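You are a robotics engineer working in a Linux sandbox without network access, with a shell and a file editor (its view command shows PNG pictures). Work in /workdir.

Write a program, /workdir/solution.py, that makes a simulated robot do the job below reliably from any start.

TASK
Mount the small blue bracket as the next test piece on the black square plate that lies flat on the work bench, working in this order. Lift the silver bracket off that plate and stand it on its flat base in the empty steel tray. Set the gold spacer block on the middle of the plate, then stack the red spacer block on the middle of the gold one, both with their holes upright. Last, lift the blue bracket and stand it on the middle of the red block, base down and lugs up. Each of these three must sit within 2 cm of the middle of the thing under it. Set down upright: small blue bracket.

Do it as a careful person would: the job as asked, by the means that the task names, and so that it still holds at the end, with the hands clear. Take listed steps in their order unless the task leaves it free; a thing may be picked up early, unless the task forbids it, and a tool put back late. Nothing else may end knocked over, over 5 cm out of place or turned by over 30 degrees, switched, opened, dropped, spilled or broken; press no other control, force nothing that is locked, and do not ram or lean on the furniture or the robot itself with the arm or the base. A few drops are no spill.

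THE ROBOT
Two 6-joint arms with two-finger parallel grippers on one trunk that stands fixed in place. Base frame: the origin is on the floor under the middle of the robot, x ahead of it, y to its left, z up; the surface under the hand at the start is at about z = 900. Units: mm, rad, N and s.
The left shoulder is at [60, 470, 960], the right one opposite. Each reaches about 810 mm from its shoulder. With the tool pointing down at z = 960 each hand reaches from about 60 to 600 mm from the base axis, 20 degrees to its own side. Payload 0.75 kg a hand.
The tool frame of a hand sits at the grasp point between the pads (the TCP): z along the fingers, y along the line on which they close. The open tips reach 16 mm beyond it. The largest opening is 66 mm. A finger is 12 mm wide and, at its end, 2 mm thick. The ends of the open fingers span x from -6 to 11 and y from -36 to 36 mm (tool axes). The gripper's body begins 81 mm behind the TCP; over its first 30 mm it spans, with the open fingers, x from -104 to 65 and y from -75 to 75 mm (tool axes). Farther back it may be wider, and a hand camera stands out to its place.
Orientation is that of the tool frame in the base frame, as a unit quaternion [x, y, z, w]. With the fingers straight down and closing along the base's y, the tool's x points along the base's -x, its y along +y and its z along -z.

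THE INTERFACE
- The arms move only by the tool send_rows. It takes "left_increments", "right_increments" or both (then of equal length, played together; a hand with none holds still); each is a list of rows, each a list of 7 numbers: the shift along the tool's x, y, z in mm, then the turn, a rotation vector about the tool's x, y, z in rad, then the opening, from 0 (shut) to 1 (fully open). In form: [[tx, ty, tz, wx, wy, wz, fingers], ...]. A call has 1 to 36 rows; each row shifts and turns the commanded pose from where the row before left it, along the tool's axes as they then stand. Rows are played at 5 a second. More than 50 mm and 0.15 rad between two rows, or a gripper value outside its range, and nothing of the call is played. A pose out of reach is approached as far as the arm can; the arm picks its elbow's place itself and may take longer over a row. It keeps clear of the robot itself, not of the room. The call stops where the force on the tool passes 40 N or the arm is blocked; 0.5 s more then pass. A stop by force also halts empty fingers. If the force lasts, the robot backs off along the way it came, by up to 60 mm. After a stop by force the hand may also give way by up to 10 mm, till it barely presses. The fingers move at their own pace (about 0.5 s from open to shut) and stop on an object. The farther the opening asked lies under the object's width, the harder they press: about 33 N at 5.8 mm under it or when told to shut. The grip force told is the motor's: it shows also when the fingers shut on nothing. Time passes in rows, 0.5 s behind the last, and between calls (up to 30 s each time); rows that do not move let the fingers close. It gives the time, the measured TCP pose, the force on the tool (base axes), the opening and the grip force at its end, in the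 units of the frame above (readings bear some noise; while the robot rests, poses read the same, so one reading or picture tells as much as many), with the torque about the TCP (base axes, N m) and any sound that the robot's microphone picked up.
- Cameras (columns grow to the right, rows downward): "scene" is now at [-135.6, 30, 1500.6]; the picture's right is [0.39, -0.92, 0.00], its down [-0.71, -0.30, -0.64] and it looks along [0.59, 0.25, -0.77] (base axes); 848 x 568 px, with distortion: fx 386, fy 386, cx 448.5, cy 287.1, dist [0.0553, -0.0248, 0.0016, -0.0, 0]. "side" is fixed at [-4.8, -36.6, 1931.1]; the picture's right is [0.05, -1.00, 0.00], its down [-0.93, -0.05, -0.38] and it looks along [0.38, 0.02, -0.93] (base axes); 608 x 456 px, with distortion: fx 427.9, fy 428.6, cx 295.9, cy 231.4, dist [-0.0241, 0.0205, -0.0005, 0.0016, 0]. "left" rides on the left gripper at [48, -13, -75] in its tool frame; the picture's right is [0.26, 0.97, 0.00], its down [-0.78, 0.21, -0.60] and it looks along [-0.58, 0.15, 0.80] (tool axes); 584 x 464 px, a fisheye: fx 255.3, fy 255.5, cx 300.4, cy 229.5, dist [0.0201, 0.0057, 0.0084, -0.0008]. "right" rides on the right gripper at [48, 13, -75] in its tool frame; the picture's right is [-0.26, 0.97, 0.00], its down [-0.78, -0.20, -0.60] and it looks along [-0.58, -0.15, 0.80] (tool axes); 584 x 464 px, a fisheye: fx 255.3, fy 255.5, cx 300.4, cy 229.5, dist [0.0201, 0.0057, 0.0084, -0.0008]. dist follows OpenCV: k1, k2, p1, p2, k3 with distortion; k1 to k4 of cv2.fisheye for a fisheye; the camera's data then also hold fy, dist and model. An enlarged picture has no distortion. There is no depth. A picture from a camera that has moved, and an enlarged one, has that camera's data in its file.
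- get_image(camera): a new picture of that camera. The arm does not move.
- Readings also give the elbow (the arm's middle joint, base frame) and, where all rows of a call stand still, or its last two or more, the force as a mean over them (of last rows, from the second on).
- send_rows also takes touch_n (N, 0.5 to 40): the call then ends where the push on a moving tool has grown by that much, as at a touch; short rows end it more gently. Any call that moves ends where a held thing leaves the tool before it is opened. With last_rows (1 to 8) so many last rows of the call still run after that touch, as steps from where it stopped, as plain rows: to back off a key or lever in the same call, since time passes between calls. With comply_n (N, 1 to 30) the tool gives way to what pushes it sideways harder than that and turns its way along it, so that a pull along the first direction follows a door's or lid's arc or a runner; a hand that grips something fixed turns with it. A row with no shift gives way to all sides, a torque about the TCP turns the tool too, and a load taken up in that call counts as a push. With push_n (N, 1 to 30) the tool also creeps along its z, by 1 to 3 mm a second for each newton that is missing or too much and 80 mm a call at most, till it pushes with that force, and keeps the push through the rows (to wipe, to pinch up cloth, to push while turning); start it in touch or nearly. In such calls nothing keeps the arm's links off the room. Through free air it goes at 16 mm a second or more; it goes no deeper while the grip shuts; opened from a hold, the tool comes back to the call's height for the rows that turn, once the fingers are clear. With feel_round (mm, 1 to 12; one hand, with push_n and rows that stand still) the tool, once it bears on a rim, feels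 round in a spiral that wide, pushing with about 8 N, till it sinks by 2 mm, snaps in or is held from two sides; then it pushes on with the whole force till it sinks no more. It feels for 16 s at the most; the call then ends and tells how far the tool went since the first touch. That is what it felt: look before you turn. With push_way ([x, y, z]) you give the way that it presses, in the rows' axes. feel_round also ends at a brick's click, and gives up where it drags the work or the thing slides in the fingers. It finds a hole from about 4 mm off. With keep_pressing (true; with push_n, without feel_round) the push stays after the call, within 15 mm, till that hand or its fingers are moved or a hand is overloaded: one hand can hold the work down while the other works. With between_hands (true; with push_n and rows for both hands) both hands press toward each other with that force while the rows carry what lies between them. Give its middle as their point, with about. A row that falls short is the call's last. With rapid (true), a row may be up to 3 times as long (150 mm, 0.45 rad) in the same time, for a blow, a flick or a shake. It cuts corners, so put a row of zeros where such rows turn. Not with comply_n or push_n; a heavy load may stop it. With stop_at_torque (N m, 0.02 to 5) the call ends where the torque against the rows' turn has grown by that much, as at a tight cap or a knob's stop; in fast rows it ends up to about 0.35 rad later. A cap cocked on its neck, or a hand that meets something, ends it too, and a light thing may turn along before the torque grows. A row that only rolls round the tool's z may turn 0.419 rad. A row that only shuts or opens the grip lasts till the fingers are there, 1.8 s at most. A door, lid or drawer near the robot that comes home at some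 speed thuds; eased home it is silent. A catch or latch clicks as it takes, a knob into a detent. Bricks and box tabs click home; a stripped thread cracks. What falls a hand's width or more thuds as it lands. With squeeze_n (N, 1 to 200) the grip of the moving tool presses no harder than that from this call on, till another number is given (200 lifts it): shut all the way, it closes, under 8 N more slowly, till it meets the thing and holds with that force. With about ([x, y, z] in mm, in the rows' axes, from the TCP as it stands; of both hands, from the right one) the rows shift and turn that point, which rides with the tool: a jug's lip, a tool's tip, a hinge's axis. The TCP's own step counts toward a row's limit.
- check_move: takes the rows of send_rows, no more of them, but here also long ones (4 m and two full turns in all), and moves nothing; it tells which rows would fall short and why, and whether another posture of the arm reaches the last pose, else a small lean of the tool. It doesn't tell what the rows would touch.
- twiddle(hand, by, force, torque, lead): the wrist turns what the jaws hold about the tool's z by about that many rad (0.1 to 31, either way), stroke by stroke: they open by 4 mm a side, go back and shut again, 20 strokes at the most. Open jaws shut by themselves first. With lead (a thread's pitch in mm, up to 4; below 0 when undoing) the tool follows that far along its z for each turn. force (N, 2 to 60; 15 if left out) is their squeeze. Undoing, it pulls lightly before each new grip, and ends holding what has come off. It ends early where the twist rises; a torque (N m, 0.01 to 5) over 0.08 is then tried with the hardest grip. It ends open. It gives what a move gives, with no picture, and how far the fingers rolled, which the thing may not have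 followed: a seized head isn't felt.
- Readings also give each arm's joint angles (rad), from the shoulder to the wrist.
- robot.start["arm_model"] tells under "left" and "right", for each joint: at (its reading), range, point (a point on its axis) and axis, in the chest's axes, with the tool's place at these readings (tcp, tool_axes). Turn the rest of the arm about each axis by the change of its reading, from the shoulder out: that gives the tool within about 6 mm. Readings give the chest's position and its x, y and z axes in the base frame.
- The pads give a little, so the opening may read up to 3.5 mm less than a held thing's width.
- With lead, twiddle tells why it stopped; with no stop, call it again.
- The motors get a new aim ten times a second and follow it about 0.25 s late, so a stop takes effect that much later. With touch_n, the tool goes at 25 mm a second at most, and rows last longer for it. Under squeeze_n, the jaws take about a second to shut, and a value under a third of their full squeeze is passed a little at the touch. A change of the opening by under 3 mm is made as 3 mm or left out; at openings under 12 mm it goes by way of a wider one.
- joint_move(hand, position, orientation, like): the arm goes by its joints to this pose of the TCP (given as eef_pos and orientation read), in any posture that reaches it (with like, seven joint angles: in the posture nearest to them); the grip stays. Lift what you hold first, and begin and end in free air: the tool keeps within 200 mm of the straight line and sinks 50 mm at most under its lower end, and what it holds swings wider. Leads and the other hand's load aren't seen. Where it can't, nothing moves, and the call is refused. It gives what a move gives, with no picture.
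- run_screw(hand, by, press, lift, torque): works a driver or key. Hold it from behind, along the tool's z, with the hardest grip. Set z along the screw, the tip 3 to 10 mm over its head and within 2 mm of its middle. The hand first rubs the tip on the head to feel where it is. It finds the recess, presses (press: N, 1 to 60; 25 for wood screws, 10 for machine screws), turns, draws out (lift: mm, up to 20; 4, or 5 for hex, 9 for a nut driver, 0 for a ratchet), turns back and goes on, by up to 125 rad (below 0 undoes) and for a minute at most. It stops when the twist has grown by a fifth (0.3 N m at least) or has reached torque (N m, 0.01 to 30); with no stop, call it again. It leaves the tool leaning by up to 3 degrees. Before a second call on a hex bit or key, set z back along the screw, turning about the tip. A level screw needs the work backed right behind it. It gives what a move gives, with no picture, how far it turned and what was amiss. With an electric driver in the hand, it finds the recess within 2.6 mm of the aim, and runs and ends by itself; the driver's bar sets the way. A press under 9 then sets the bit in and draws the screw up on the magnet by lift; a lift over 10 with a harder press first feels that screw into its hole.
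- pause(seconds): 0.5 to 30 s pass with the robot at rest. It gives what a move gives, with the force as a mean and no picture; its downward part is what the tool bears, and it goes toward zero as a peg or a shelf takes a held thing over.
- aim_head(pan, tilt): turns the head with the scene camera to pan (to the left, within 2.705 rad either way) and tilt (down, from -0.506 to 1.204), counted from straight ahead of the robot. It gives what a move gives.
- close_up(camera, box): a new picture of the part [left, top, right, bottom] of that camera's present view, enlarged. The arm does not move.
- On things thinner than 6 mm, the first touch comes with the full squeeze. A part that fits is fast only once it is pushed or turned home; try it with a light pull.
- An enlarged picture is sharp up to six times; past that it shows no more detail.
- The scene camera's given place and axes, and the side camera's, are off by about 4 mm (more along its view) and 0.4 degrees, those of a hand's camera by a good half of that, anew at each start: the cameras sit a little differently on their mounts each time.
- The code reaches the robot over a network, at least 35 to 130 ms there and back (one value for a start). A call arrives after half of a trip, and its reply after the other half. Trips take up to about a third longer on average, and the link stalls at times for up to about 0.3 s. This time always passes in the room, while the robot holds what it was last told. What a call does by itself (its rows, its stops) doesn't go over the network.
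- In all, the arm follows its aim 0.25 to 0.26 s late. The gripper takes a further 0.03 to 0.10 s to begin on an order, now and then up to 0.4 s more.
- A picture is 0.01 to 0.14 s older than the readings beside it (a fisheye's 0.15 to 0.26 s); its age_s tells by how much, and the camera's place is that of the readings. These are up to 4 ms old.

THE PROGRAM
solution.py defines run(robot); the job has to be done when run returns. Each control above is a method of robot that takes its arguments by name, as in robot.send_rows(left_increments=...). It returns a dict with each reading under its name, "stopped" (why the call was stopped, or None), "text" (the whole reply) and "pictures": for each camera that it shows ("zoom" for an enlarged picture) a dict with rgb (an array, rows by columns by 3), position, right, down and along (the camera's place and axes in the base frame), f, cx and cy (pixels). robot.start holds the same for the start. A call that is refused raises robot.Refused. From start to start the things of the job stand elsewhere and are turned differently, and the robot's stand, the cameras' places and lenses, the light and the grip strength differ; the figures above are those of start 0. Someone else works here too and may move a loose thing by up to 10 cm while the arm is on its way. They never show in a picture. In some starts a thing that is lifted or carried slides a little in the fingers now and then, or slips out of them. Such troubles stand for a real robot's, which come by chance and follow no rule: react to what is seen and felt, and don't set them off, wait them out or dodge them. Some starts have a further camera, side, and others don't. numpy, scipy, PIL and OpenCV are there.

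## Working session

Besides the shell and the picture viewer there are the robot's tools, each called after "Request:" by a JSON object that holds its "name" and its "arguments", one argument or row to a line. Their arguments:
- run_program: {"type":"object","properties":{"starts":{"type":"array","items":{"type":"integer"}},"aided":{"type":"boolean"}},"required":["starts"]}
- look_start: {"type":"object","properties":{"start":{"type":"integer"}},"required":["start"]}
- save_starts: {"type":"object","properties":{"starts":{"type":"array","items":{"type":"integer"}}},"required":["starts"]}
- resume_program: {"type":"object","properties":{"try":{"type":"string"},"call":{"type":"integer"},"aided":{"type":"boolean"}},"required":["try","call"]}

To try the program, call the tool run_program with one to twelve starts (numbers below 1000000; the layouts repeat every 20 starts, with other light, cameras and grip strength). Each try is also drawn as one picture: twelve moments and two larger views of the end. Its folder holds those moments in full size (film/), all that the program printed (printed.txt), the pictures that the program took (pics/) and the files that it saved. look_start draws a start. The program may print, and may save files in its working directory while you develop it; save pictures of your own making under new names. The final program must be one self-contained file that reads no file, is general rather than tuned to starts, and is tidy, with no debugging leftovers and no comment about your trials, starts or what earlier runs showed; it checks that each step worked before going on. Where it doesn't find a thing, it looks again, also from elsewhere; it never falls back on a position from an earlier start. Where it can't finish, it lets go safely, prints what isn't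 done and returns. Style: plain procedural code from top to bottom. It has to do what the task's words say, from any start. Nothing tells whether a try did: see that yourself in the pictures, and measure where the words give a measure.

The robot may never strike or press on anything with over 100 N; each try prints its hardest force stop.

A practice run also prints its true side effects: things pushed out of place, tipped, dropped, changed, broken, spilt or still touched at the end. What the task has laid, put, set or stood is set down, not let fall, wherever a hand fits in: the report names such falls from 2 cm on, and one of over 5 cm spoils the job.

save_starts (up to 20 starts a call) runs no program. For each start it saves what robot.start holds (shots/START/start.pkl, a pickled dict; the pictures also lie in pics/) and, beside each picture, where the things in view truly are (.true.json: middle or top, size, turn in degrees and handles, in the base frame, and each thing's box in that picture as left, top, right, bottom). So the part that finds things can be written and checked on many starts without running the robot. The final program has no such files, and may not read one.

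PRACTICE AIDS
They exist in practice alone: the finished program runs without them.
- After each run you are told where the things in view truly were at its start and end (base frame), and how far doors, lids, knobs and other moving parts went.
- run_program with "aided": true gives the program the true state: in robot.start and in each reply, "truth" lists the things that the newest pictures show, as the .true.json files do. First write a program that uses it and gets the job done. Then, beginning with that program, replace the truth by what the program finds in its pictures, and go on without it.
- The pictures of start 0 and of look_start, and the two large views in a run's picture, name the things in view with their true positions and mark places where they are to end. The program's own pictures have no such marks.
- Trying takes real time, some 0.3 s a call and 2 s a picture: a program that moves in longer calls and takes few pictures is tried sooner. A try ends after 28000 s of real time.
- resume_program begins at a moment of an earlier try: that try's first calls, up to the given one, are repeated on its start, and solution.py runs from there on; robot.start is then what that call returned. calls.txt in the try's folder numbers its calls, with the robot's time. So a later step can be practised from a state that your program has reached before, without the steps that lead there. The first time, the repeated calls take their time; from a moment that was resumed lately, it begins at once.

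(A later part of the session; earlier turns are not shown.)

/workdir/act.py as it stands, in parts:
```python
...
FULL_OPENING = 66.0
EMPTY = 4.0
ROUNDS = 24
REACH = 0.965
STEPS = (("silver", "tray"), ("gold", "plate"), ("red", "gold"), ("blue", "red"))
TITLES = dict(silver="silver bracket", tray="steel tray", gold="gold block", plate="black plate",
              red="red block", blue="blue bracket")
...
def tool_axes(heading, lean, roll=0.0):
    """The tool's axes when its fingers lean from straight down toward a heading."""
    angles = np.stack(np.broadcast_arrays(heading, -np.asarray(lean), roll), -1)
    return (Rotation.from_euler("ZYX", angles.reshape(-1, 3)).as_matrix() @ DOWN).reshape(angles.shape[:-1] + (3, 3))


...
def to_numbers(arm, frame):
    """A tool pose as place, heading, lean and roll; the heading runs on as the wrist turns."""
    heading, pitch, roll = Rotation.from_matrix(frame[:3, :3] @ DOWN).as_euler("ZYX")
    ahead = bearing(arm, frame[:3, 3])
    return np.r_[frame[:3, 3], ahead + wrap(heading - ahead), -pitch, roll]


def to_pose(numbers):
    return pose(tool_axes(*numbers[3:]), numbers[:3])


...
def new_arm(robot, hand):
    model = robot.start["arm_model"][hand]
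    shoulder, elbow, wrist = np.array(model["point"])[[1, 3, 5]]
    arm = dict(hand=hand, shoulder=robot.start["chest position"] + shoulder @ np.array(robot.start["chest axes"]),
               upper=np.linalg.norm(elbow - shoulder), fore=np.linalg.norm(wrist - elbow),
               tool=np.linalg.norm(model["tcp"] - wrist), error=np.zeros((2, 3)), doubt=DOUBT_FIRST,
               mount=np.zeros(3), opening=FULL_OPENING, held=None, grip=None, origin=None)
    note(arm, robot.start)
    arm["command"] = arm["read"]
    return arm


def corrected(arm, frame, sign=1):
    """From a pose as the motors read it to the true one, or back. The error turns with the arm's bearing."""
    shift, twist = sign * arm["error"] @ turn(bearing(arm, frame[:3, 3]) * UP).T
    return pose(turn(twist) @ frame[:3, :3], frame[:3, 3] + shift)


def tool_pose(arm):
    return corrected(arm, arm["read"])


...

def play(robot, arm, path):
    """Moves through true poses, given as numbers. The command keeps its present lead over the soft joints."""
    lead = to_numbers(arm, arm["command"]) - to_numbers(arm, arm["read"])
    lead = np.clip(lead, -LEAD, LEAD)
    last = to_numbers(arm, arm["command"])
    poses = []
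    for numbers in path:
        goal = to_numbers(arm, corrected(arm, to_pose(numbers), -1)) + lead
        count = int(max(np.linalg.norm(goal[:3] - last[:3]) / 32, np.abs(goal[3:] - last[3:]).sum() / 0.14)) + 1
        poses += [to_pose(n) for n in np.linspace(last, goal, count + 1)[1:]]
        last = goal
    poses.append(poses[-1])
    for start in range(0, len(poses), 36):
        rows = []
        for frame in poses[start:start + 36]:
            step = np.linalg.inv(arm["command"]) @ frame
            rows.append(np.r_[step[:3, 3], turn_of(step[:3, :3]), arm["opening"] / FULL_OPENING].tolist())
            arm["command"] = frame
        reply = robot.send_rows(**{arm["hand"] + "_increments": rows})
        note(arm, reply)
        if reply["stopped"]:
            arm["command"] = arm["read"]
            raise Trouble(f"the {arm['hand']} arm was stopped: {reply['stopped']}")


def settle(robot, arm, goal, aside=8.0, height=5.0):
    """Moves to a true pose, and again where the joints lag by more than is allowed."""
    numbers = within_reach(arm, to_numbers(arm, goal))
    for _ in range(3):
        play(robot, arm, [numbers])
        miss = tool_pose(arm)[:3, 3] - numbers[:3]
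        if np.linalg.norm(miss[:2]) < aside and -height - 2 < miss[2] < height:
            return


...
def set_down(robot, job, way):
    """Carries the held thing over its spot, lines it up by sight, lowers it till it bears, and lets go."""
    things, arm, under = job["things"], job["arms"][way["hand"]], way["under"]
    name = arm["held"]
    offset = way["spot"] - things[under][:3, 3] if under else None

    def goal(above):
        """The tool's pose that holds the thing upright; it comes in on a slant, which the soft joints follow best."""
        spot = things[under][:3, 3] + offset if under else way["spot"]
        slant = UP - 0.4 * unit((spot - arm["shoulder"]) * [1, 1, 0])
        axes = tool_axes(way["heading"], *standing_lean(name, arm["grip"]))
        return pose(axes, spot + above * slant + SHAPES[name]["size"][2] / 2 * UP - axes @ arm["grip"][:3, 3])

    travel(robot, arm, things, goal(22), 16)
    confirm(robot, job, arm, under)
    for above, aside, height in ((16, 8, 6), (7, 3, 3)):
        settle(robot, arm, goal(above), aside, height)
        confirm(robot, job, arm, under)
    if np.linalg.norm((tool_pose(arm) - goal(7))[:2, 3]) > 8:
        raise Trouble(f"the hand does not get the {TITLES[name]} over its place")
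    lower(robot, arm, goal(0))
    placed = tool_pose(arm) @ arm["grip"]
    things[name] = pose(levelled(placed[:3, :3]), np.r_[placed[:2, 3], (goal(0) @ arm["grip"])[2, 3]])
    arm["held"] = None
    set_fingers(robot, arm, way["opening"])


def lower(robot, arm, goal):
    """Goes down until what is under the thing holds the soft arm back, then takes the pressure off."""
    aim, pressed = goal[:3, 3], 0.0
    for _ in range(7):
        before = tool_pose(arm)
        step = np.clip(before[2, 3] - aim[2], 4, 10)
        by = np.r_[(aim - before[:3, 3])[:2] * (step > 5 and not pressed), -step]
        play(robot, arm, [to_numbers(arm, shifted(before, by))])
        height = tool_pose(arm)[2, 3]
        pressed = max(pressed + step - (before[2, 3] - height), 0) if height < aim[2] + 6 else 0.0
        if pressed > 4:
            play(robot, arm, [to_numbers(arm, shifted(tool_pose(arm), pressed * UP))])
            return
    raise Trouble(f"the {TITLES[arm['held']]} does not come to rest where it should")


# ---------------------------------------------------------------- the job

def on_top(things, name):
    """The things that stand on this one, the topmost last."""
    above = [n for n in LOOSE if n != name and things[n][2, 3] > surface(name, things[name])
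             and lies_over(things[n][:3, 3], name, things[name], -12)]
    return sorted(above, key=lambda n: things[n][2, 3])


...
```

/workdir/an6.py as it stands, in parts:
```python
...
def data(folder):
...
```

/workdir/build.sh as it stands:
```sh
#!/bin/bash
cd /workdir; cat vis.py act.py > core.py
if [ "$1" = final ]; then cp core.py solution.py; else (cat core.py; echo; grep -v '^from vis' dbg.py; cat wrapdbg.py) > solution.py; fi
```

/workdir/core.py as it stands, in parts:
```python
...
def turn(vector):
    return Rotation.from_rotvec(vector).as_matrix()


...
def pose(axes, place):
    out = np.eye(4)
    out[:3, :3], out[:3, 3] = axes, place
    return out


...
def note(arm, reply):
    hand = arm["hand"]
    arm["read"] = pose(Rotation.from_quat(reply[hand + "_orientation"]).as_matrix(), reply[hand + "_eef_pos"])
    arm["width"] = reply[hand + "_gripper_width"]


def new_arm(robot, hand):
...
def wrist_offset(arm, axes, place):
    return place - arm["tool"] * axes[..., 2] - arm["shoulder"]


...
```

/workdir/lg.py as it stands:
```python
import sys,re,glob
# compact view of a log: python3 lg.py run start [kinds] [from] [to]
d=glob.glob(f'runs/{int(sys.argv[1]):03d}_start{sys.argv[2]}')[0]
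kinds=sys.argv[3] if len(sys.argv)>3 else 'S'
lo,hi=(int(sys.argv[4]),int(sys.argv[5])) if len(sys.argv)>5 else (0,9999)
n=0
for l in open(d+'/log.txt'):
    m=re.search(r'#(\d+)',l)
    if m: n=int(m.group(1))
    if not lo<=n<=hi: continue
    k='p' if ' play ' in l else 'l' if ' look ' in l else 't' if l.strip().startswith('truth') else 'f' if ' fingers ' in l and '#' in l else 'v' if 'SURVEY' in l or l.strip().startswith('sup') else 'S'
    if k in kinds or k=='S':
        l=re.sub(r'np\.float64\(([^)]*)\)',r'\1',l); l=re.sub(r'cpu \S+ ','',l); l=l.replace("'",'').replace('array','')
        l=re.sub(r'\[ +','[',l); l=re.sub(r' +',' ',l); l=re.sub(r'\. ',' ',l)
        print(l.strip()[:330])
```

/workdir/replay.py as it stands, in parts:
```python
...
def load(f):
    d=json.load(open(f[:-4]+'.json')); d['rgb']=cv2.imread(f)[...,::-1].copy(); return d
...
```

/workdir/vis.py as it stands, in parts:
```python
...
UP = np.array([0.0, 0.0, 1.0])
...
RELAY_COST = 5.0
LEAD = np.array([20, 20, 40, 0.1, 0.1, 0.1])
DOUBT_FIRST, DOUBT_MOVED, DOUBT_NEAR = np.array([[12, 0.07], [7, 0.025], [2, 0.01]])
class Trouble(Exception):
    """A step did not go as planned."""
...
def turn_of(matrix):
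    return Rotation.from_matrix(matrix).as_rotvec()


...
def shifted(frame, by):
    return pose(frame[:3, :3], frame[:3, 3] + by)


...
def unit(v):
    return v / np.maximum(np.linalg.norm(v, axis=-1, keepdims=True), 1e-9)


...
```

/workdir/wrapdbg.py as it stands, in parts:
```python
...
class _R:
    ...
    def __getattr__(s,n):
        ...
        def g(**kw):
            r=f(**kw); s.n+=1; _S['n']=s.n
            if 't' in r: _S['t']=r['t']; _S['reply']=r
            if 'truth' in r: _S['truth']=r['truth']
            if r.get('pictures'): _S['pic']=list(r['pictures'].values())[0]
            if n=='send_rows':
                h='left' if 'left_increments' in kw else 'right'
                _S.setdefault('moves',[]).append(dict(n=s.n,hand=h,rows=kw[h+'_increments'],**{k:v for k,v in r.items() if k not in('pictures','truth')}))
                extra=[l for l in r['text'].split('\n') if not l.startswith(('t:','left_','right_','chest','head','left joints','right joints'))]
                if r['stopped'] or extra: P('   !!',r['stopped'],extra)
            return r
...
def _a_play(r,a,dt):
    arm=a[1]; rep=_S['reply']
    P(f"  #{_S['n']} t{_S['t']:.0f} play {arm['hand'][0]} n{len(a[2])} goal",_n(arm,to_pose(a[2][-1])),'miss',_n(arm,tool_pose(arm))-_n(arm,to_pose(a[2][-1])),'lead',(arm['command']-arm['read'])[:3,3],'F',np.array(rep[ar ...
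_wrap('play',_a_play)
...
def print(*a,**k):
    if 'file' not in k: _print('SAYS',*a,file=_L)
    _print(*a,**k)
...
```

View /workdir/v/a.png

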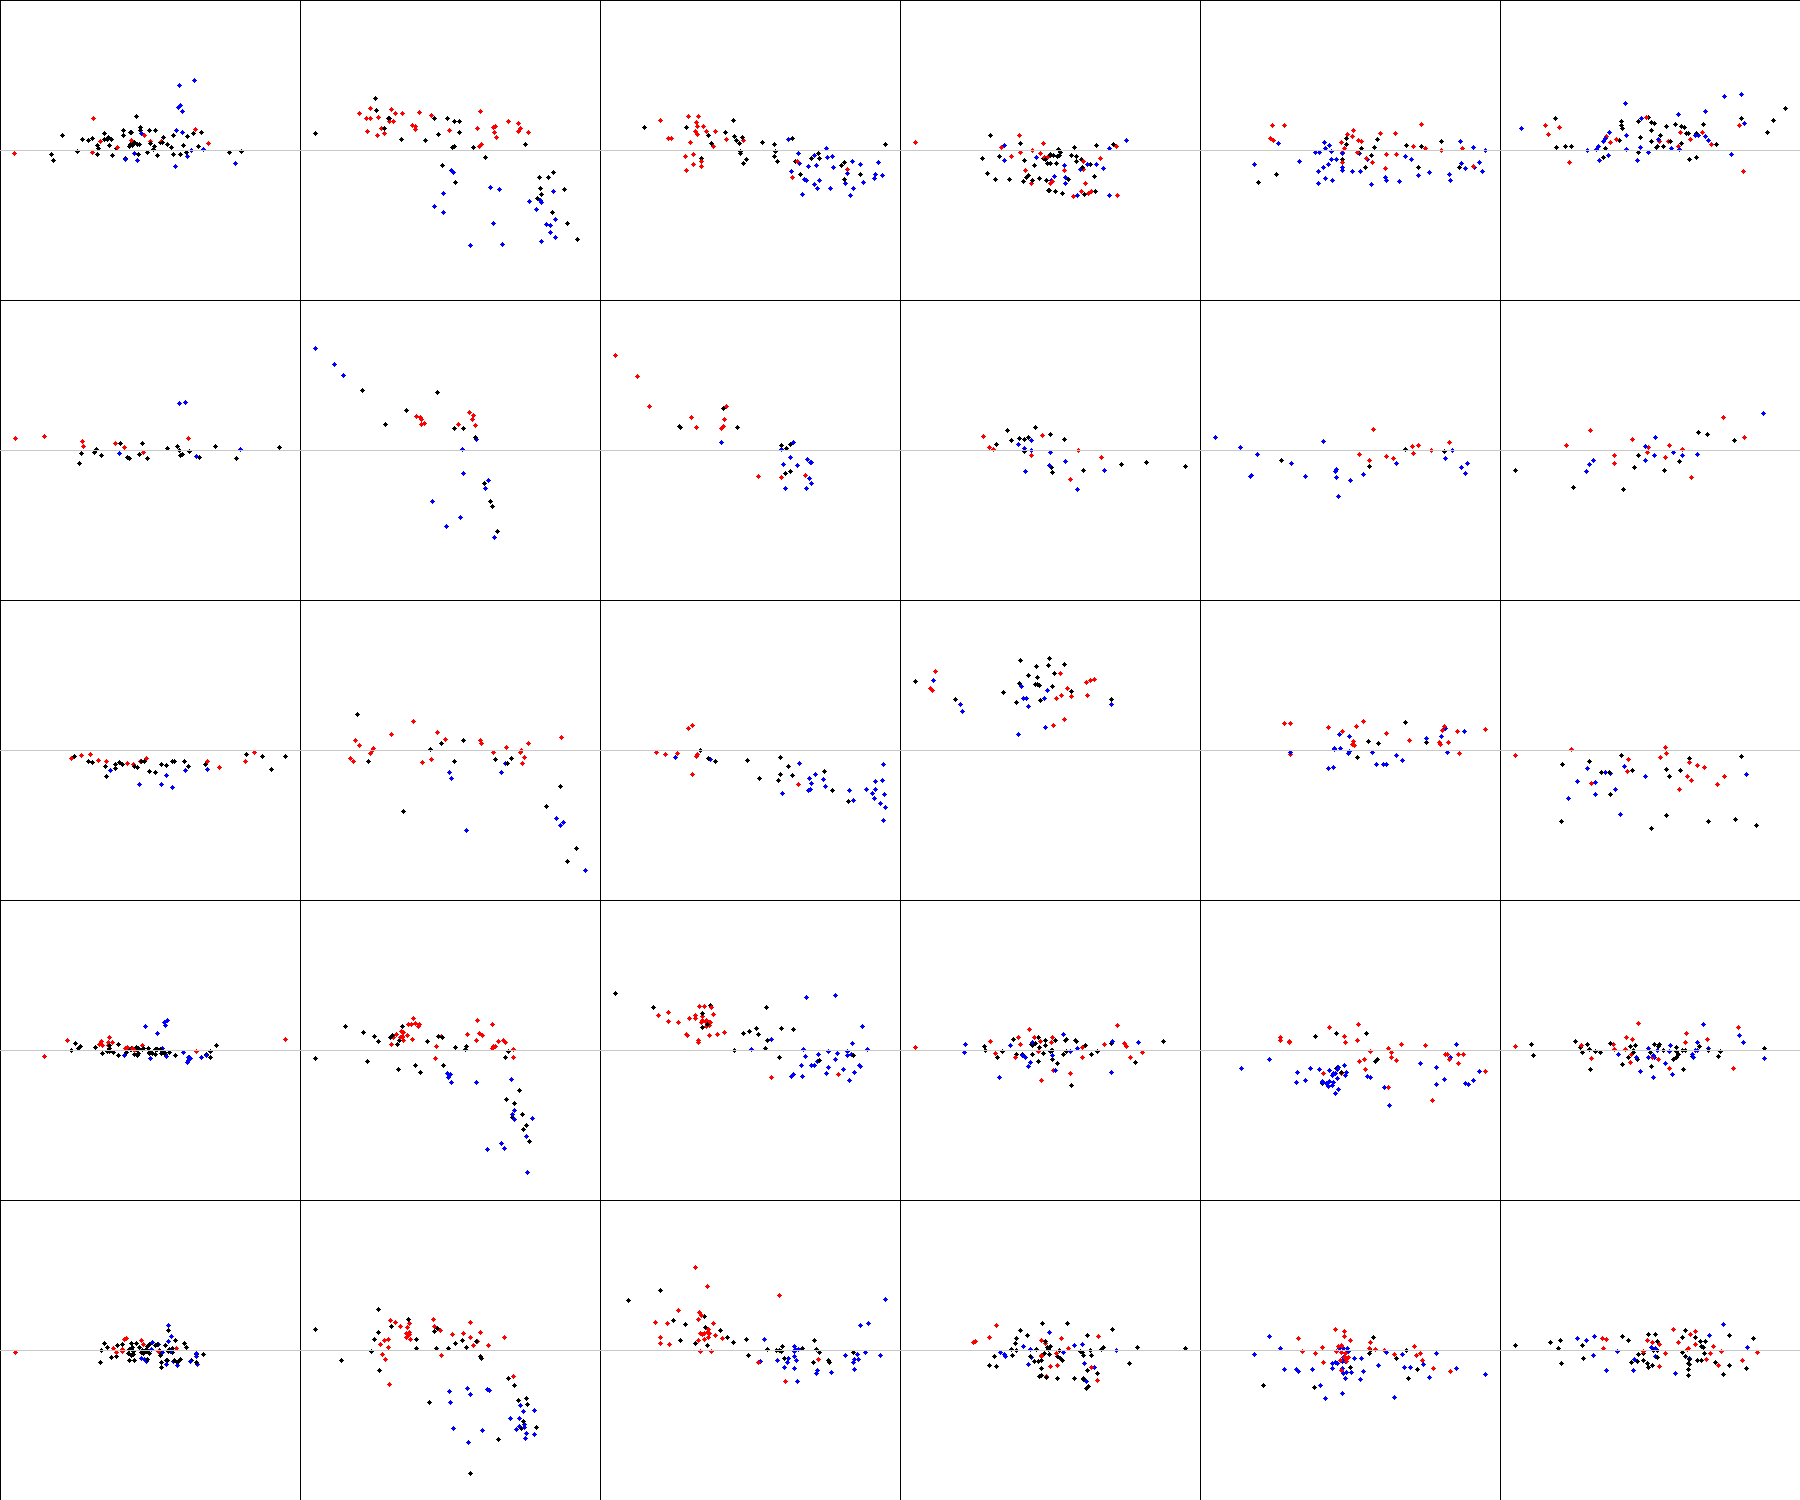

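```bash
cd /workdir && python3 lg.py 9 10 plf 130 141 | cut -c1-250; python3 - <<'E'
from an6 import *
np.set_printoptions(precision=0,suppress=True,linewidth=200)
D=[x for x in data('runs/009_start12') if x['h']=='left']
for x in D[:48]: print(x['n'],x['rows'],'dq',x['dq']*1000,'lead',x['lead']*1000,'tau',np.round(x['tau'][:3]*10),int(x['w']))
E
```

```text
#130 t135 play l n1 goal [409.6 134.5 926.7 0.2 10 0 ] miss [0.8 -0.6 -0.5 -0.4 0 0.3] lead [-0.3 2 -8.4] F [2.2 -3.1 7 ] w 54.0
#131 look blue -> {bl: 0.69} err [-5.6 14.1 -1.6] [1.7 4.1 -1 ] mount 0.0 {}
#132 fingers 0 -> 27.7 tool [412.2 134.4 925.1 0.1 10.1 -0 ]
#133 t138 play l n1 goal [412.2 134.4 952.9 0.1 10.1 -0 ] miss [-2.9 3.6 -19.9 -0.3 -1.3 1.6] lead [2.7 -1.7 12.2] F [-4.4 3.9 -8.6] w 27.7
#134 t138 play l n1 goal [412.2 134.4 952.9 0.1 10.1 -0 ] miss [1.3 -0.3 -6 -0.1 -0.5 0.9] lead [1.9 -1.6 18.2] F [-2.1 0.6 -11 ] w 27.7
#135 t142 play l n14 goal [299.9 15.7 952.9 -90 10.1 -0 ] miss [3.1 1.3 20.7 0.9 1.9 -1.4] lead [-1 -3.1 -2.5] F [-10.1 18.4 -6.2] w 27.7
#136 look None -> {} err [-13 5 3.7] [1.5 4.1 -1.4] mount 2.2 {tr: 0.84/44, bl: 0.71/122, si: 0.46/126} grip [5.1 0 4.8] up 8.9 0.1 bottom 951.9
#137 t144 play l n1 goal [301 13.4 940.5 -90 8.9 0.1] miss [-2.5 1.7 -0.2 -0.3 -0.6 -0.2] lead [1.7 -4.8 -2.4] F [-8.4 17.5 -2.2] w 27.7
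#138 look None -> {} err [-13 5.4 3.5] [1.5 4.2 -1.2] mount 1.6 {pl: 0.41/5, tr: 0.81/46, bl: 0.68/122, si: 0.40/121} grip [5.8 0 4.4] up 8.8 0.1 bottom 915.5
#139 t145 play l n1 goal [302.7 9.4 931.3 -90 8.8 0.1] miss [0.2 -1 0.4 -0.2 0.1 0.2] lead [1.7 -3.8 -2.7] F [-9.9 18.1 -2.6] w 27.7
#140 look None -> {} err [-13.1 5.6 3 ] [1.5 4.3 -1.1] mount 1.7 {pl: 0.38/6, tr: 0.80/46, bl: 0.68/123, si: 0.37/122} grip [5.5 0 4.5] up 8.8 0.2 bottom 906.8
#141 t147 play l n1 goal [304 7.3 924.3 -90.1 8.8 0.3] miss [0 -0.9 6.3 -0 0.5 0.3] lead [1.8 -2.8 -9.1] F [-10 18.4 5 ] w 27.7
1 8 dq [-672. -298.  183.    9.  107. -666.] lead [  7. -13.   3.  -8.   4.   3.] tau [  1.   1. -35.] 66
10 19 dq [  526.   754.  -464.   466.  -543. -1142.] lead [ 4.  6. -8.  1. -3. -2.] tau [19. 21. 65.] 54
12 3 dq [ 33.  19.  58. -32. -79.   0.] lead [ 2.  6. 12.  3. -8. -3.] tau [ -7. -34. -33.] 54
14 2 dq [ 12.  33.  26.   6. -45.  -7.] lead [  5.   5.  14.   1. -13.   1.] tau [ -6. -36. -33.] 54
16 2 dq [ 26.  42.   5.   3. -52.   0.] lead [  3.   2.  17.   3. -15.   0.] tau [ -7. -37. -35.] 54
18 2 dq [ 14.  28.   2.   5. -34.   0.] lead [  2.   4.  18.  10. -17.  -8.] tau [ -1. -30. -27.] 54
20 2 dq [ 0.  2.  5.  7. -7. -7.] lead [ 3.  3. 11. -1. -7. -0.] tau [-10. -46. -50.] 27
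21 2 dq [  0.   0. -23. -14.  49.  27.] lead [  2. -20.  -6.  -1.  -1.   4.] tau [ 9. 36. 45.] 27
22 2 dq [  0.  -4. -26.  -1.  14.  12.] lead [  2. -37.   0.   1.  -9.  -2.] tau [-10.  33.   1.] 27
23 2 dq [  0. -14.   0.   1.  -3.   0.] lead [  1. -40.   7.   4. -14.  -8.] tau [-10.  24.  -4.] 27
24 8 dq [ 403.  138. -324. -501.  -87. 1082.] lead [ 0.  0.  0.  6. -9.  0.] tau [-3. 40. 82.] 27
26 3 dq [ -7.  82. -32.  37.  -9.   9.] lead [ -3.   1.  -2.   8. -12.   2.] tau [ 0. 29. 68.] 27
28 2 dq [ -3.  14.  -1.   5. -37.   0.] lead [ -3.  -3.  17.   5. -22.   2.] tau [ 5. -9. 12.] 27
29 2 dq [ -2.   0.  19.   2. -19.   0.] lead [-1. -8. 13.  1. -9.  3.] tau [  2. -33. -42.] 27
31 2 dq [  0.   0.   7.   0. -14.   0.] lead [-1. -5. 14.  2. -4.  1.] tau [  0. -53. -63.] 27
32 2 dq [  0.   0.   3.   0. -12.   0.] lead [-2. -3. 23.  4. -7. -1.] tau [  1. -86. -94.] 27
33 2 dq [0. 0. 0. 0. 5. 0.] lead [-1. -6.  6.  2. 10.  2.] tau [-0. -4.  6.] 27
34 2 dq [0. 0. 0. 0. 0. 0.] lead [-1. -9. 11.  3.  5.  1.] tau [ -7. -19. -28.] 53
35 3 dq [  0.   0. -78.  -2. 112.   0.] lead [ -2. -21.  -7.   4.   2.   1.] tau [-2. 41. 55.] 53
36 2 dq [  0.   0. -49.   2.  17.   0.] lead [ -1. -32.  22.   2. -20.   1.] tau [-3. 47. 59.] 53
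37 4 dq [   0.  -38. -199.   -3.  250.    0.] lead [ -1. -49.  21.   5. -15.  -1.] tau [-5. 50. 39.] 53
38 18 dq [ -995. -1079.  1035.    -2.   541.    50.] lead [ 11. -13. -11. -14.   9.   9.] tau [ 2. 17. 15.] 53
47 15 dq [1006.  642. -285. -286. -281. 1679.] lead [-3.  4. -1.  3. -5.  0.] tau [-15.  17.  55.] 65
49 3 dq [ -14.    4.   91.   -4. -143.   26.] lead [ -3.   6.  14.  -3. -10.   3.] tau [  5. -27. -25.] 65
51 2 dq [-14.  12.  68. -14. -74.  11.] lead [-5. 10. 10.  2. -7. -3.] tau [  5. -25. -28.] 65
53 2 dq [-14.  24.  51.  -3. -68.   5.] lead [-4. 11.  6.  2. -6. -7.] tau [  5. -22. -23.] 65
55 2 dq [-14.  23.  21.  -2. -43.  -5.] lead [ -1.   4.  17.  -2. -16.   1.] tau [  5. -24. -27.] 65
57 2 dq [ 0.  0.  5. -2. -7.  0.] lead [-2.  6. 11. -0. -8. -3.] tau [  8. -48. -56.] 39
58 2 dq [  1.   0. -28.   5.  64. -19.] lead [ -2. -27. -10.   2.   6. -10.] tau [-2. 40. 29.] 39
59 2 dq [  0. -26. -28.   2.  18. -13.] lead [ -2. -28. -10.   3.   3.  -3.] tau [ 2. 41. 30.] 39
60 13 dq [ -195.   208.  -386.   283.  -114. -1621.] lead [-2.  3. -9.  5.  2. -9.] tau [-4. 31. 73.] 39
62 2 dq [ -2.   0.  75. -18. -92.  -2.] lead [  0.  -6.  13.  -0. -12.  -1.] tau [ -1. -22. -38.] 39
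64 2 dq [  2.   0.  25.  -5. -42.   6.] lead [  2.   4.  11.  -5. -13.   6.] tau [ -4. -32. -31.] 39
65 2 dq [  3.  12.   2. -10.  -4.  13.] lead [  1.   2.   9.   3. -11.  -4.] tau [-6. -8.  4.] 39
67 2 dq [  0.   3.   3.   0. -10.   2.] lead [  1.   2.  15.   3. -13.  -3.] tau [ -3. -33. -33.] 39
68 2 dq [  0.   0.   4.  -2. -11.   0.] lead [  1.   7.  15.   3. -12.  -3.] tau [ -0. -55. -57.] 39
69 2 dq [0. 0. 0. 0. 4. 0.] lead [ 0.  1.  8.  4. -4. -4.] tau [-3.  4. 30.] 39
70 2 dq [0. 0. 0. 0. 2. 0.] lead [ 0.  1.  9.  4. -5. -4.] tau [ 1. 11. 22.] 66
71 3 dq [  0.   0. -62.   2.  94.  -3.] lead [  1. -26.  -5.   4.   0.  -7.] tau [ 2. 47. 47.] 66
72 2 dq [ -1. -10. -24.   5.  16. -12.] lead [  0. -40.   4.   1.  -9.   2.] tau [ 1. 35. 15.] 66
73 5 dq [   1.   -7. -372.    2.  335.  -13.] lead [  1. -12.  -1.  -2.  -2.  -0.] tau [-8. 40. 61.] 66
74 15 dq [-748. -895.  875.   33.  328.  -59.] lead [ 10. -11.   6.  -8.   4.  10.] tau [  2.  -1. -43.] 66
83 15 dq [ 487.  291.  164.  234. -703. -792.] lead [ -1.  12. -10.   3.  -7.  -5.] tau [ 6. 18. 62.] 66
85 3 dq [ -4.  77.  15.  28. -93. -56.] lead [ -2.   9.  11.   2. -12.  -3.] tau [  2. -20. -27.] 66
87 2 dq [  7.  35.  46.   7. -68.   0.] lead [ 2. 13.  6.  3. -7. -6.] tau [ -6. -23. -28.] 66
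89 2 dq [ 21.  54.  14.  14. -61. -12.] lead [ 1. 10.  7. -3. -9. -3.] tau [ -3. -19. -18.] 66
91 2 dq [  9.  38.   9.   3. -49.  -6.] lead [  3.  10.   9.  -5. -10.  -3.] tau [ -6. -26. -30.] 66
93 2 dq [ 3.  0.  1. -5. -3.  7.] lead [-0.  9.  9.  0. -7. -8.] tau [-11. -30. -33.] 39
```

```bash
cd /workdir && cat > an7.py <<'E'
import pickle,numpy as np,glob,sys
from core import *
from scipy.optimize import minimize
np.set_printoptions(precision=1,suppress=True,linewidth=200)
class R: pass
def angles(arm,T):
    o=wrist_offset(arm,T[:3,:3],T[:3,3]); s=np.linalg.norm(o); U,F=arm['upper'],arm['fore']
    a=np.arcsin(o[2]/s)+np.arccos(np.clip((U*U+s*s-F*F)/(2*U*s),-1,1))
    b=np.arccos(np.clip((U*U+F*F-s*s)/(2*U*F),-1,1))
    r=np.linalg.norm((T[:3,3]-arm['shoulder'])[:2])
    return np.array([a,b,r,r-U*np.cos(a)])
def data(folder):
    d=pickle.load(open(folder+'/moves.pkl','rb')); r=R(); r.start=d['start']
    arms={h:new_arm(r,h) for h in('left','right')}; out={h:[] for h in arms}
    for m in d['moves']:
        arm=arms[m['hand']]; seq=[angles(arm,arm['command'])]; before=angles(arm,arm['read'])
        for row in m['rows']:
            arm['command']=arm['command']@pose(turn(row[3:6]),row[:3]); seq.append(angles(arm,arm['command']))
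        note(arm,m)
        if m['stopped']: arm['command']=arm['read']
        out[m['hand']].append(dict(n=m['n'],seq=np.array(seq),lead=(arm['command']-arm['read'])[2,3],z=arm['read'][2,3],stop=m['stopped'],F=np.array(m[m['hand']+'_force']),read=angles(arm,arm['read']),before=before,w=arm['width']))
    return list(out.values())
if __name__=='__main__':
    ALL=[(f,D) for f in glob.glob('runs/009_*') for D in data(f) if len(D)>10]
    for f,D in ALL:
        rows=[]
        for x in D:
            d=(x['read']-x['before'])[:2]; last=(x['seq'][-1]-x['seq'][-3])[:2]
            if x['stop'] or x['z']>1080: continue
            if (np.abs(d)>.008).all() and (np.sign(d)==np.sign(last)).all(): rows.append([d[0]>0,d[1]>0,x['read'][2],x['read'][3],x['lead']])
        A=np.array(rows,float); X=np.c_[np.ones(len(A)),A[:,0]*A[:,2]/1000,A[:,1]*A[:,3]/1000,(A[:,2]-550)/100]
        c=np.linalg.lstsq(X,A[:,4],rcond=None)[0]; print(f,len(A),int(A[:,0].sum()),c,'res',(X@c-A[:,4]).std().round(1),'back:',[(int(a[2]),int(a[1]),int(a[4]-c[0]-c[3]*(a[2]-550)/100)) for a in A if a[0]])
    Fz=np.array([x['F'][2] for f,D in ALL for x in D if x['z']>985]); print('free Fz',np.percentile(Fz,[0,50,95,100]))
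E
python3 an7.py
```

```text
runs/009_start13 6 2 [-4.6 45.6 12.7 -6. ] res 0.5 back: [(522, 0, 24), (525, 1, 27)]
runs/009_start13 31 10 [-4.5 36.7 10.4  0.2] res 0.9 back: [(385, 1, 16), (389, 1, 16), (391, 1, 17), (340, 1, 16), (346, 1, 16), (456, 1, 20), (454, 0, 17), (457, 1, 20), (455, 0, 17), (461, 1, 20)]
runs/009_start11 15 2 [-7.9 42.9 18.3 -0.2] res 0.5 back: [(631, 1, 34), (527, 1, 29)]
runs/009_start11 16 5 [ 1.4 37.2 14.3  2.7] res 1.8 back: [(413, 0, 15), (430, 1, 19), (431, 1, 18), (434, 1, 19), (510, 1, 28)]
runs/009_start10 12 4 [-16.3  -7.1  26.9 -12.5] res 10.8 back: [(540, 0, -7), (539, 0, -13), (539, 0, -20), (526, 0, 27)]
runs/009_start10 29 9 [-6.5 37.  15.7  0.5] res 0.9 back: [(399, 0, 13), (401, 1, 19), (405, 1, 19), (406, 1, 20), (362, 1, 18), (366, 1, 18), (507, 1, 24), (502, 0, 20), (507, 1, 23)]
runs/009_start12 29 6 [-6.3 37.1 17.4  0.4] res 0.6 back: [(627, 1, 30), (433, 1, 21), (550, 1, 27), (403, 1, 19), (409, 1, 19), (506, 1, 25)]
free Fz [-13.8  -5.7   7.7   9.1]
```

```bash
cd /workdir && python3 - <<'E'
s=open('act.py').read()
a=s.index('def play('); b=s.index('def settle(')
s=s[:a]+'''def linkage(arm, numbers):
    """The shoulder's and the elbow's angle at a pose, and how the pose shifts for a turn of either."""
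    offset = wrist_offset(arm, tool_axes(*numbers[3:]), numbers[:3])
    span, upper, fore = np.linalg.norm(offset), arm["upper"], arm["fore"]
    inner = np.arccos(np.clip([(upper ** 2 + span ** 2 - fore ** 2) / (2 * upper * span),
                               (upper ** 2 + fore ** 2 - span ** 2) / (2 * upper * fore)], -1, 1))
    rise, outward = np.arcsin(offset[2] / span) + inner[0], unit(offset * [1, 1, 0])
    joints = arm["shoulder"] + np.outer([0, upper], np.cos(rise) * outward + np.sin(rise) * UP)
    return np.array([rise, inner[1]]), np.c_[np.cross(np.cross(outward, UP), numbers[:3] - joints), np.zeros((2, 3))]


def in_steps(path):
    """The path after its first pose, in steps that are short enough for one row each."""
    counts = [int(max(np.linalg.norm(d[:3]) / 32, np.abs(d[3:]).sum() / 0.14)) + 1 for d in np.diff(path, axis=0)]
    return [numbers for a, b, count in zip(path, path[1:], counts) for numbers in np.linspace(a, b, count + 1)[1:]]


def drive(robot, arm, commands):
    """Sends the arm through commanded poses and waits a row at the end."""
    poses = [to_pose(numbers) for numbers in in_steps([to_numbers(arm, arm["command"]), *commands, commands[-1]])]
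    for start in range(0, len(poses), 36):
        rows, last = [], arm["command"]
        for frame in poses[start:start + 36]:
            step, last = np.linalg.inv(last) @ frame, frame
            rows.append(np.r_[step[:3, 3], turn_of(step[:3, :3]), arm["opening"] / FULL_OPENING].tolist())
        reply = robot.send_rows(**{arm["hand"] + "_increments": rows})
        note(arm, reply)
        arm["command"] = arm["read"] if reply["stopped"] else last
        if reply["stopped"]:
            raise Trouble(f"the {arm['hand']} arm {reply['stopped'].split(';')[0]}")


def play(robot, arm, path):
    """Moves through true poses, given as numbers.

    The command keeps its present lead over the soft joints, and takes up their slack wherever one turns back."""
    last = to_numbers(arm, arm["read"])
    angles, levers = linkage(arm, last)
    lead = np.clip(to_numbers(arm, arm["command"]) - last - arm["slack"] @ levers, -LEAD, LEAD)
    commands = []
    for numbers in in_steps([last] + [to_numbers(arm, corrected(arm, to_pose(n), -1)) for n in path]):
        ahead, levers = linkage(arm, numbers)
        moves = np.abs(ahead - angles) > 0.004
        slack = np.where(moves, SLACK * (ahead > angles), arm["slack"])
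        if (slack != arm["slack"]).any():
            commands.append(last + lead + slack @ levers)
        commands.append(numbers + lead + slack @ levers)
        last, angles, arm["slack"] = numbers, np.where(moves, ahead, angles), slack
    drive(robot, arm, commands)


'''+s[b:]
s=s.replace("mount=np.zeros(3), opening","mount=np.zeros(3), slack=np.zeros(2), opening")
s=s.replace("EMPTY = 4.0\n","EMPTY = 4.0\nSLACK = np.array([0.037, 0.014])\n")
a=s.index('def lower('); b=s.index('def on_top(')
s=s[:a]+'''def lower(robot, arm, goal):
    """Goes down until what is under the thing holds the soft arm back, then takes the pressure off."""
    pressed = 0.0
    for _ in range(6):
        before = tool_pose(arm)
        by = (goal - before)[:3, 3]
        by = by if by[2] < -4 and pressed < 3 else -4 * UP
        play(robot, arm, [to_numbers(arm, shifted(before, by))])
        pressed = max(pressed + (tool_pose(arm) - before)[2, 3] - by[2], 0)
        early = (tool_pose(arm) - goal)[2, 3]
        if pressed > max(4, early + 2):
            drive(robot, arm, [to_numbers(arm, shifted(arm["command"], pressed * UP))])
            if early < 10:
                return
            break
    raise Trouble(f"the {TITLES[arm['held']]} does not come to rest where it should")


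# ---------------------------------------------------------------- the job

'''+s[b:]
s=s.replace("((16, 8, 6), (7, 3, 3))","((18, 8, 6), (9, 3, 3))").replace("goal(7))[:2, 3]) > 8","goal(9))[:2, 3]) > 8").replace("things, goal(22), 16)","things, goal(26), 16)")
open('act.py','w').write(s)
s=open('vis.py').read()
s=s.replace("LEAD = np.array([20, 20, 40, 0.1, 0.1, 0.1])","LEAD = np.array([20, 20, 30, 0.1, 0.1, 0.1])")
open('vis.py','w').write(s)
s=open('wrapdbg.py').read()
s=s.replace("'w',arm['width'])","'w',arm['width'],'s',(arm['slack']>0)*1)")
s=s.replace("if not l.startswith(('t:',","if not l.startswith(('t:','stops so far',")
open('wrapdbg.py','w').write(s)
E
grep -n "the job" act.py; ./build.sh; python3 -c "import core"
```

```text
540:# ---------------------------------------------------------------- the job
568:    """Looks over the bench and makes one move. Tells whether the job is done."""
```

Request:
{"name": "run_program", "arguments": {
  "starts": [7,14,15],
  "aided": true
}}

```text
start 7: the program ran to its end; ended at 144 s after 145 calls; force stops 0; side effects: none; picture: runs/010_start7/film.png
truly, at the start (base frame, mm): plain bracket middle [420.0, -146.0, 924.0], turned -90.0 degrees; parts tray top [372.0, -340.0, 903.0], turned -166.0 degrees; spacer block middle [285.0, -182.0, 912.0], turned 93.0 degrees; black test plate middle [420.0, -146.0, 902.0], turned -90.0 degrees; spacer block middle [369.0, 95.0, 912.0], turned -43.0 degrees; small blue bracket middle [438.0, 7.0, 919.0], turned 0.0 degrees; steel parts tray middle [372.0, -340.0, 911.0], turned -166.0 degrees; hose offcut middle [515.0, -106.0, 905.0], turned -90.0 degrees; pusher middle [575.0, 163.0, 921.0], slid to 0.0 (shut 0.0, open 112.0); lift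 platen middle [685.0, -409.0, 1181.0], slid to 100.0 (shut 0.0, open 100.0)
truly, at the end (base frame, mm): plain bracket middle [370.0, -341.0, 923.0], turned -160.0 degrees; parts tray top [372.0, -340.0, 903.0], turned -166.0 degrees; spacer block middle [422.0, -146.0, 917.0], turned 40.0 degrees; black test plate middle [421.0, -146.0, 902.0], turned -90.0 degrees; spacer block middle [423.0, -145.0, 942.0], turned -50.0 degrees; small blue bracket middle [423.0, -144.0, 974.0], turned 40.0 degrees; steel parts tray middle [372.0, -340.0, 911.0], turned -166.0 degrees; spanner middle [522.0, -556.0, 904.0], turned -93.0 degrees; lift platen middle [685.0, -409.0, 1181.0], slid to 100.0 (shut 0.0, open 100.0); hex key middle [512.0, -716.0, 902.0], turned -87.0 degrees; air start button middle [666.0, -498.0, 938.0], slid to -0.0 (shut 0.0, open 3.0); air vent button middle [666.0, -538.0, 938.0], slid to -0.0 (shut 0.0, open 3.0)
truly, parts that move: pusher slides from 0 (shut) to 112 (open) mm: 0 at the start, 0 to 0 on the way, 0 at the end; lift platen slides from 0 (shut) to 100 (open) mm: 100 at the start, 100 to 100 on the way, 100 at the end; air start button slides from 0 (shut) to 3 (open) mm: -0 at the start, -0 to -0 on the way, -0 at the end; air vent button slides from 0 (shut) to 3 (open) mm: -0 at the start, -0 to -0 on the way, -0 at the end; clamp jaw slides from 0 (shut) to 58 (open) mm: 0 at the start, 0 to 0 on the way, 0 at the end
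Done: the silver bracket stands in the tray, and the blue one on the stack.

start 14: the program ran to its end; ended at 179 s after 184 calls; force stops 0; side effects: none; picture: runs/010_start14/film.png
truly, at the start (base frame, mm): plain bracket middle [520.0, 26.0, 924.0], turned -90.0 degrees; parts tray top [457.0, -199.0, 903.0], turned 171.0 degrees; spacer block middle [374.0, 32.0, 912.0], turned -68.0 degrees; black test plate middle [520.0, 26.0, 902.0], turned -90.0 degrees; spacer block middle [434.0, 289.0, 912.0], turned -176.0 degrees; small blue bracket middle [539.0, 233.0, 919.0], turned 0.0 degrees; hex key middle [612.0, -544.0, 902.0], turned -87.0 degrees; spanner middle [622.0, -384.0, 904.0], turned -93.0 degrees; hose offcut middle [615.0, 66.0, 905.0], turned -90.0 degrees; sponge middle [640.0, -950.0, 916.0]
truly, at the end (base frame, mm): plain bracket middle [461.0, -198.0, 923.0], turned -149.0 degrees; parts tray top [457.0, -199.0, 903.0], turned 171.0 degrees; spacer block middle [522.0, 24.0, 917.0], turned -39.0 degrees; black test plate middle [521.0, 24.0, 902.0], turned -90.0 degrees; spacer block middle [521.0, 24.0, 942.0], turned 140.0 degrees; small blue bracket middle [521.0, 24.0, 974.0], turned -39.0 degrees; steel parts tray middle [457.0, -199.0, 911.0], turned 171.0 degrees; hex key middle [612.0, -544.0, 902.0], turned -87.0 degrees; spanner middle [622.0, -384.0, 904.0], turned -93.0 degrees; pusher middle [675.0, 363.0, 921.0], slid to 0.0 (shut 0.0, open 112.0)
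truly, parts that move: pusher slides from 0 (shut) to 112 (open) mm: 0 at the start, 0 to 0 on the way, 0 at the end; lift platen slides from 0 (shut) to 100 (open) mm: 100 at the start, 100 to 100 on the way, 100 at the end; clamp jaw slides from 0 (shut) to 58 (open) mm: 0 at the start, 0 to 0 on the way, 0 at the end; air start button slides from 0 (shut) to 3 (open) mm: -0 at the start, -0 to -0 on the way, -0 at the end; air vent button slides from 0 (shut) to 3 (open) mm: -0 at the start, -0 to -0 on the way, -0 at the end; lift speed knob turns from 0 (shut) to 180 (open) degrees: 90 at the start, 90 to 90 on the way, 90 at the end
Done: the silver bracket stands in the tray, and the blue one on the stack.

start 15: the program ran to its end; ended at 278 s after 271 calls; force stops 0; side effects: parts tray was pushed out of place; picture: runs/010_start15/film.png
truly, at the start (base frame, mm): plain bracket middle [470.0, -17.0, 924.0], turned -90.0 degrees; parts tray top [437.0, -176.0, 903.0], turned 178.0 degrees; spacer block middle [372.0, -74.0, 912.0], turned -6.0 degrees; black test plate middle [470.0, -17.0, 902.0], turned -90.0 degrees; spacer block middle [407.0, 231.0, 912.0], turned -132.0 degrees; small blue bracket middle [463.0, 172.0, 919.0], turned 0.0 degrees; hex key middle [562.0, -587.0, 902.0], turned -87.0 degrees; spanner middle [572.0, -427.0, 904.0], turned -93.0 degrees; hose offcut middle [565.0, 23.0, 905.0], turned -90.0 degrees; pusher middle [625.0, 313.0, 921.0], slid to 0.0 (shut 0.0, open 112.0); sponge middle [590.0, -1000.0, 916.0]
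truly, at the end (base frame, mm): plain bracket middle [424.0, -269.0, 923.0], turned -151.0 degrees; parts tray top [422.0, -270.0, 903.0], turned -168.0 degrees; spacer block middle [475.0, -16.0, 917.0], turned -41.0 degrees; black test plate middle [471.0, -18.0, 902.0], turned -90.0 degrees; spacer block middle [475.0, -17.0, 942.0], turned -140.0 degrees; small blue bracket middle [477.0, -19.0, 974.0], turned -49.0 degrees; steel parts tray middle [422.0, -270.0, 911.0], turned -168.0 degrees; spanner middle [572.0, -427.0, 904.0], turned -93.0 degrees; hex key middle [562.0, -587.0, 902.0], turned -87.0 degrees; pusher middle [625.0, 313.0, 921.0], slid to 0.0 (shut 0.0, open 112.0)
truly, parts that move: pusher slides from 0 (shut) to 112 (open) mm: 0 at the start, 0 to 0 on the way, 0 at the end; lift platen slides from 0 (shut) to 100 (open) mm: 100 at the start, 100 to 100 on the way, 100 at the end; air start button slides from 0 (shut) to 3 (open) mm: -0 at the start, -0 to -0 on the way, -0 at the end; air vent button slides from 0 (shut) to 3 (open) mm: -0 at the start, -0 to -0 on the way, -0 at the end; clamp jaw slides from 0 (shut) to 58 (open) mm: 0 at the start, 0 to 0 on the way, 0 at the end
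Setback: the right arm stopped in row 3 (right hand): the held thing left the tool.
Setback: the right arm stopped in row 3 (right hand): the held thing left the tool.
Setback: the steel tray is not where it was seen.
Setback: the left arm stopped in row 8 (left hand): the held thing left the tool.
Done: the silver bracket stands in the tray, and the blue one on the stack.
```

```bash
cd /workdir; ls; ls runs; wc -l vis.py act.py; ls runs/010_start15 | head -50
```

```text
act.py
an1.py
an2.py
an3.py
an4.py
an5.py
an6.py
an7.py
build.sh
core.py
dbg.py
geo0.py
geo1.py
lg.py
m.py
mont.py
pics
replay.py
runs
shots
solution.py
start0
t_plan.py
t_replay.py
t_survey.py
tab.py
v
vis.py
wrapdbg.py
002_start0
003_start15
003_start4
005_start0
005_start15
005_start17
005_start3
006_start0
006_start1
007_start1
007_start2
007_start3
007_start4
007_start5
007_start6
008_start6
008_start7
008_start8
008_start9
009_start10
009_start11
009_start12
009_start13
010_start14
010_start15
010_start7
  486 vis.py
  609 act.py
 1095 total
calls.txt
d010_survey.jpg
d012_look.jpg
d014_look.jpg
d018_look.jpg
d020_look.jpg
d022_look.jpg
d036_survey.jpg
d038_look.jpg
d040_look.jpg
d042_look.jpg
d044_look.jpg
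d046_look.jpg
d062_survey.jpg
d064_look.jpg
d066_look.jpg
d069_look.jpg
d071_look.jpg
d073_look.jpg
d078_look.jpg
d088_survey.jpg
d090_look.jpg
d092_look.jpg
d095_look.jpg
d110_survey.jpg
d112_look.jpg
d114_look.jpg
d116_look.jpg
d118_look.jpg
d120_look.jpg
d124_look.jpg
d126_look.jpg
d128_look.jpg
d143_survey.jpg
d145_look.jpg
d147_look.jpg
d149_look.jpg
d151_look.jpg
d153_look.jpg
d157_look.jpg
d159_look.jpg
d161_look.jpg
d177_survey.jpg
d179_look.jpg
d181_look.jpg
d183_look.jpg
d185_look.jpg
d188_look.jpg
d192_look.jpg
d194_look.jpg
```

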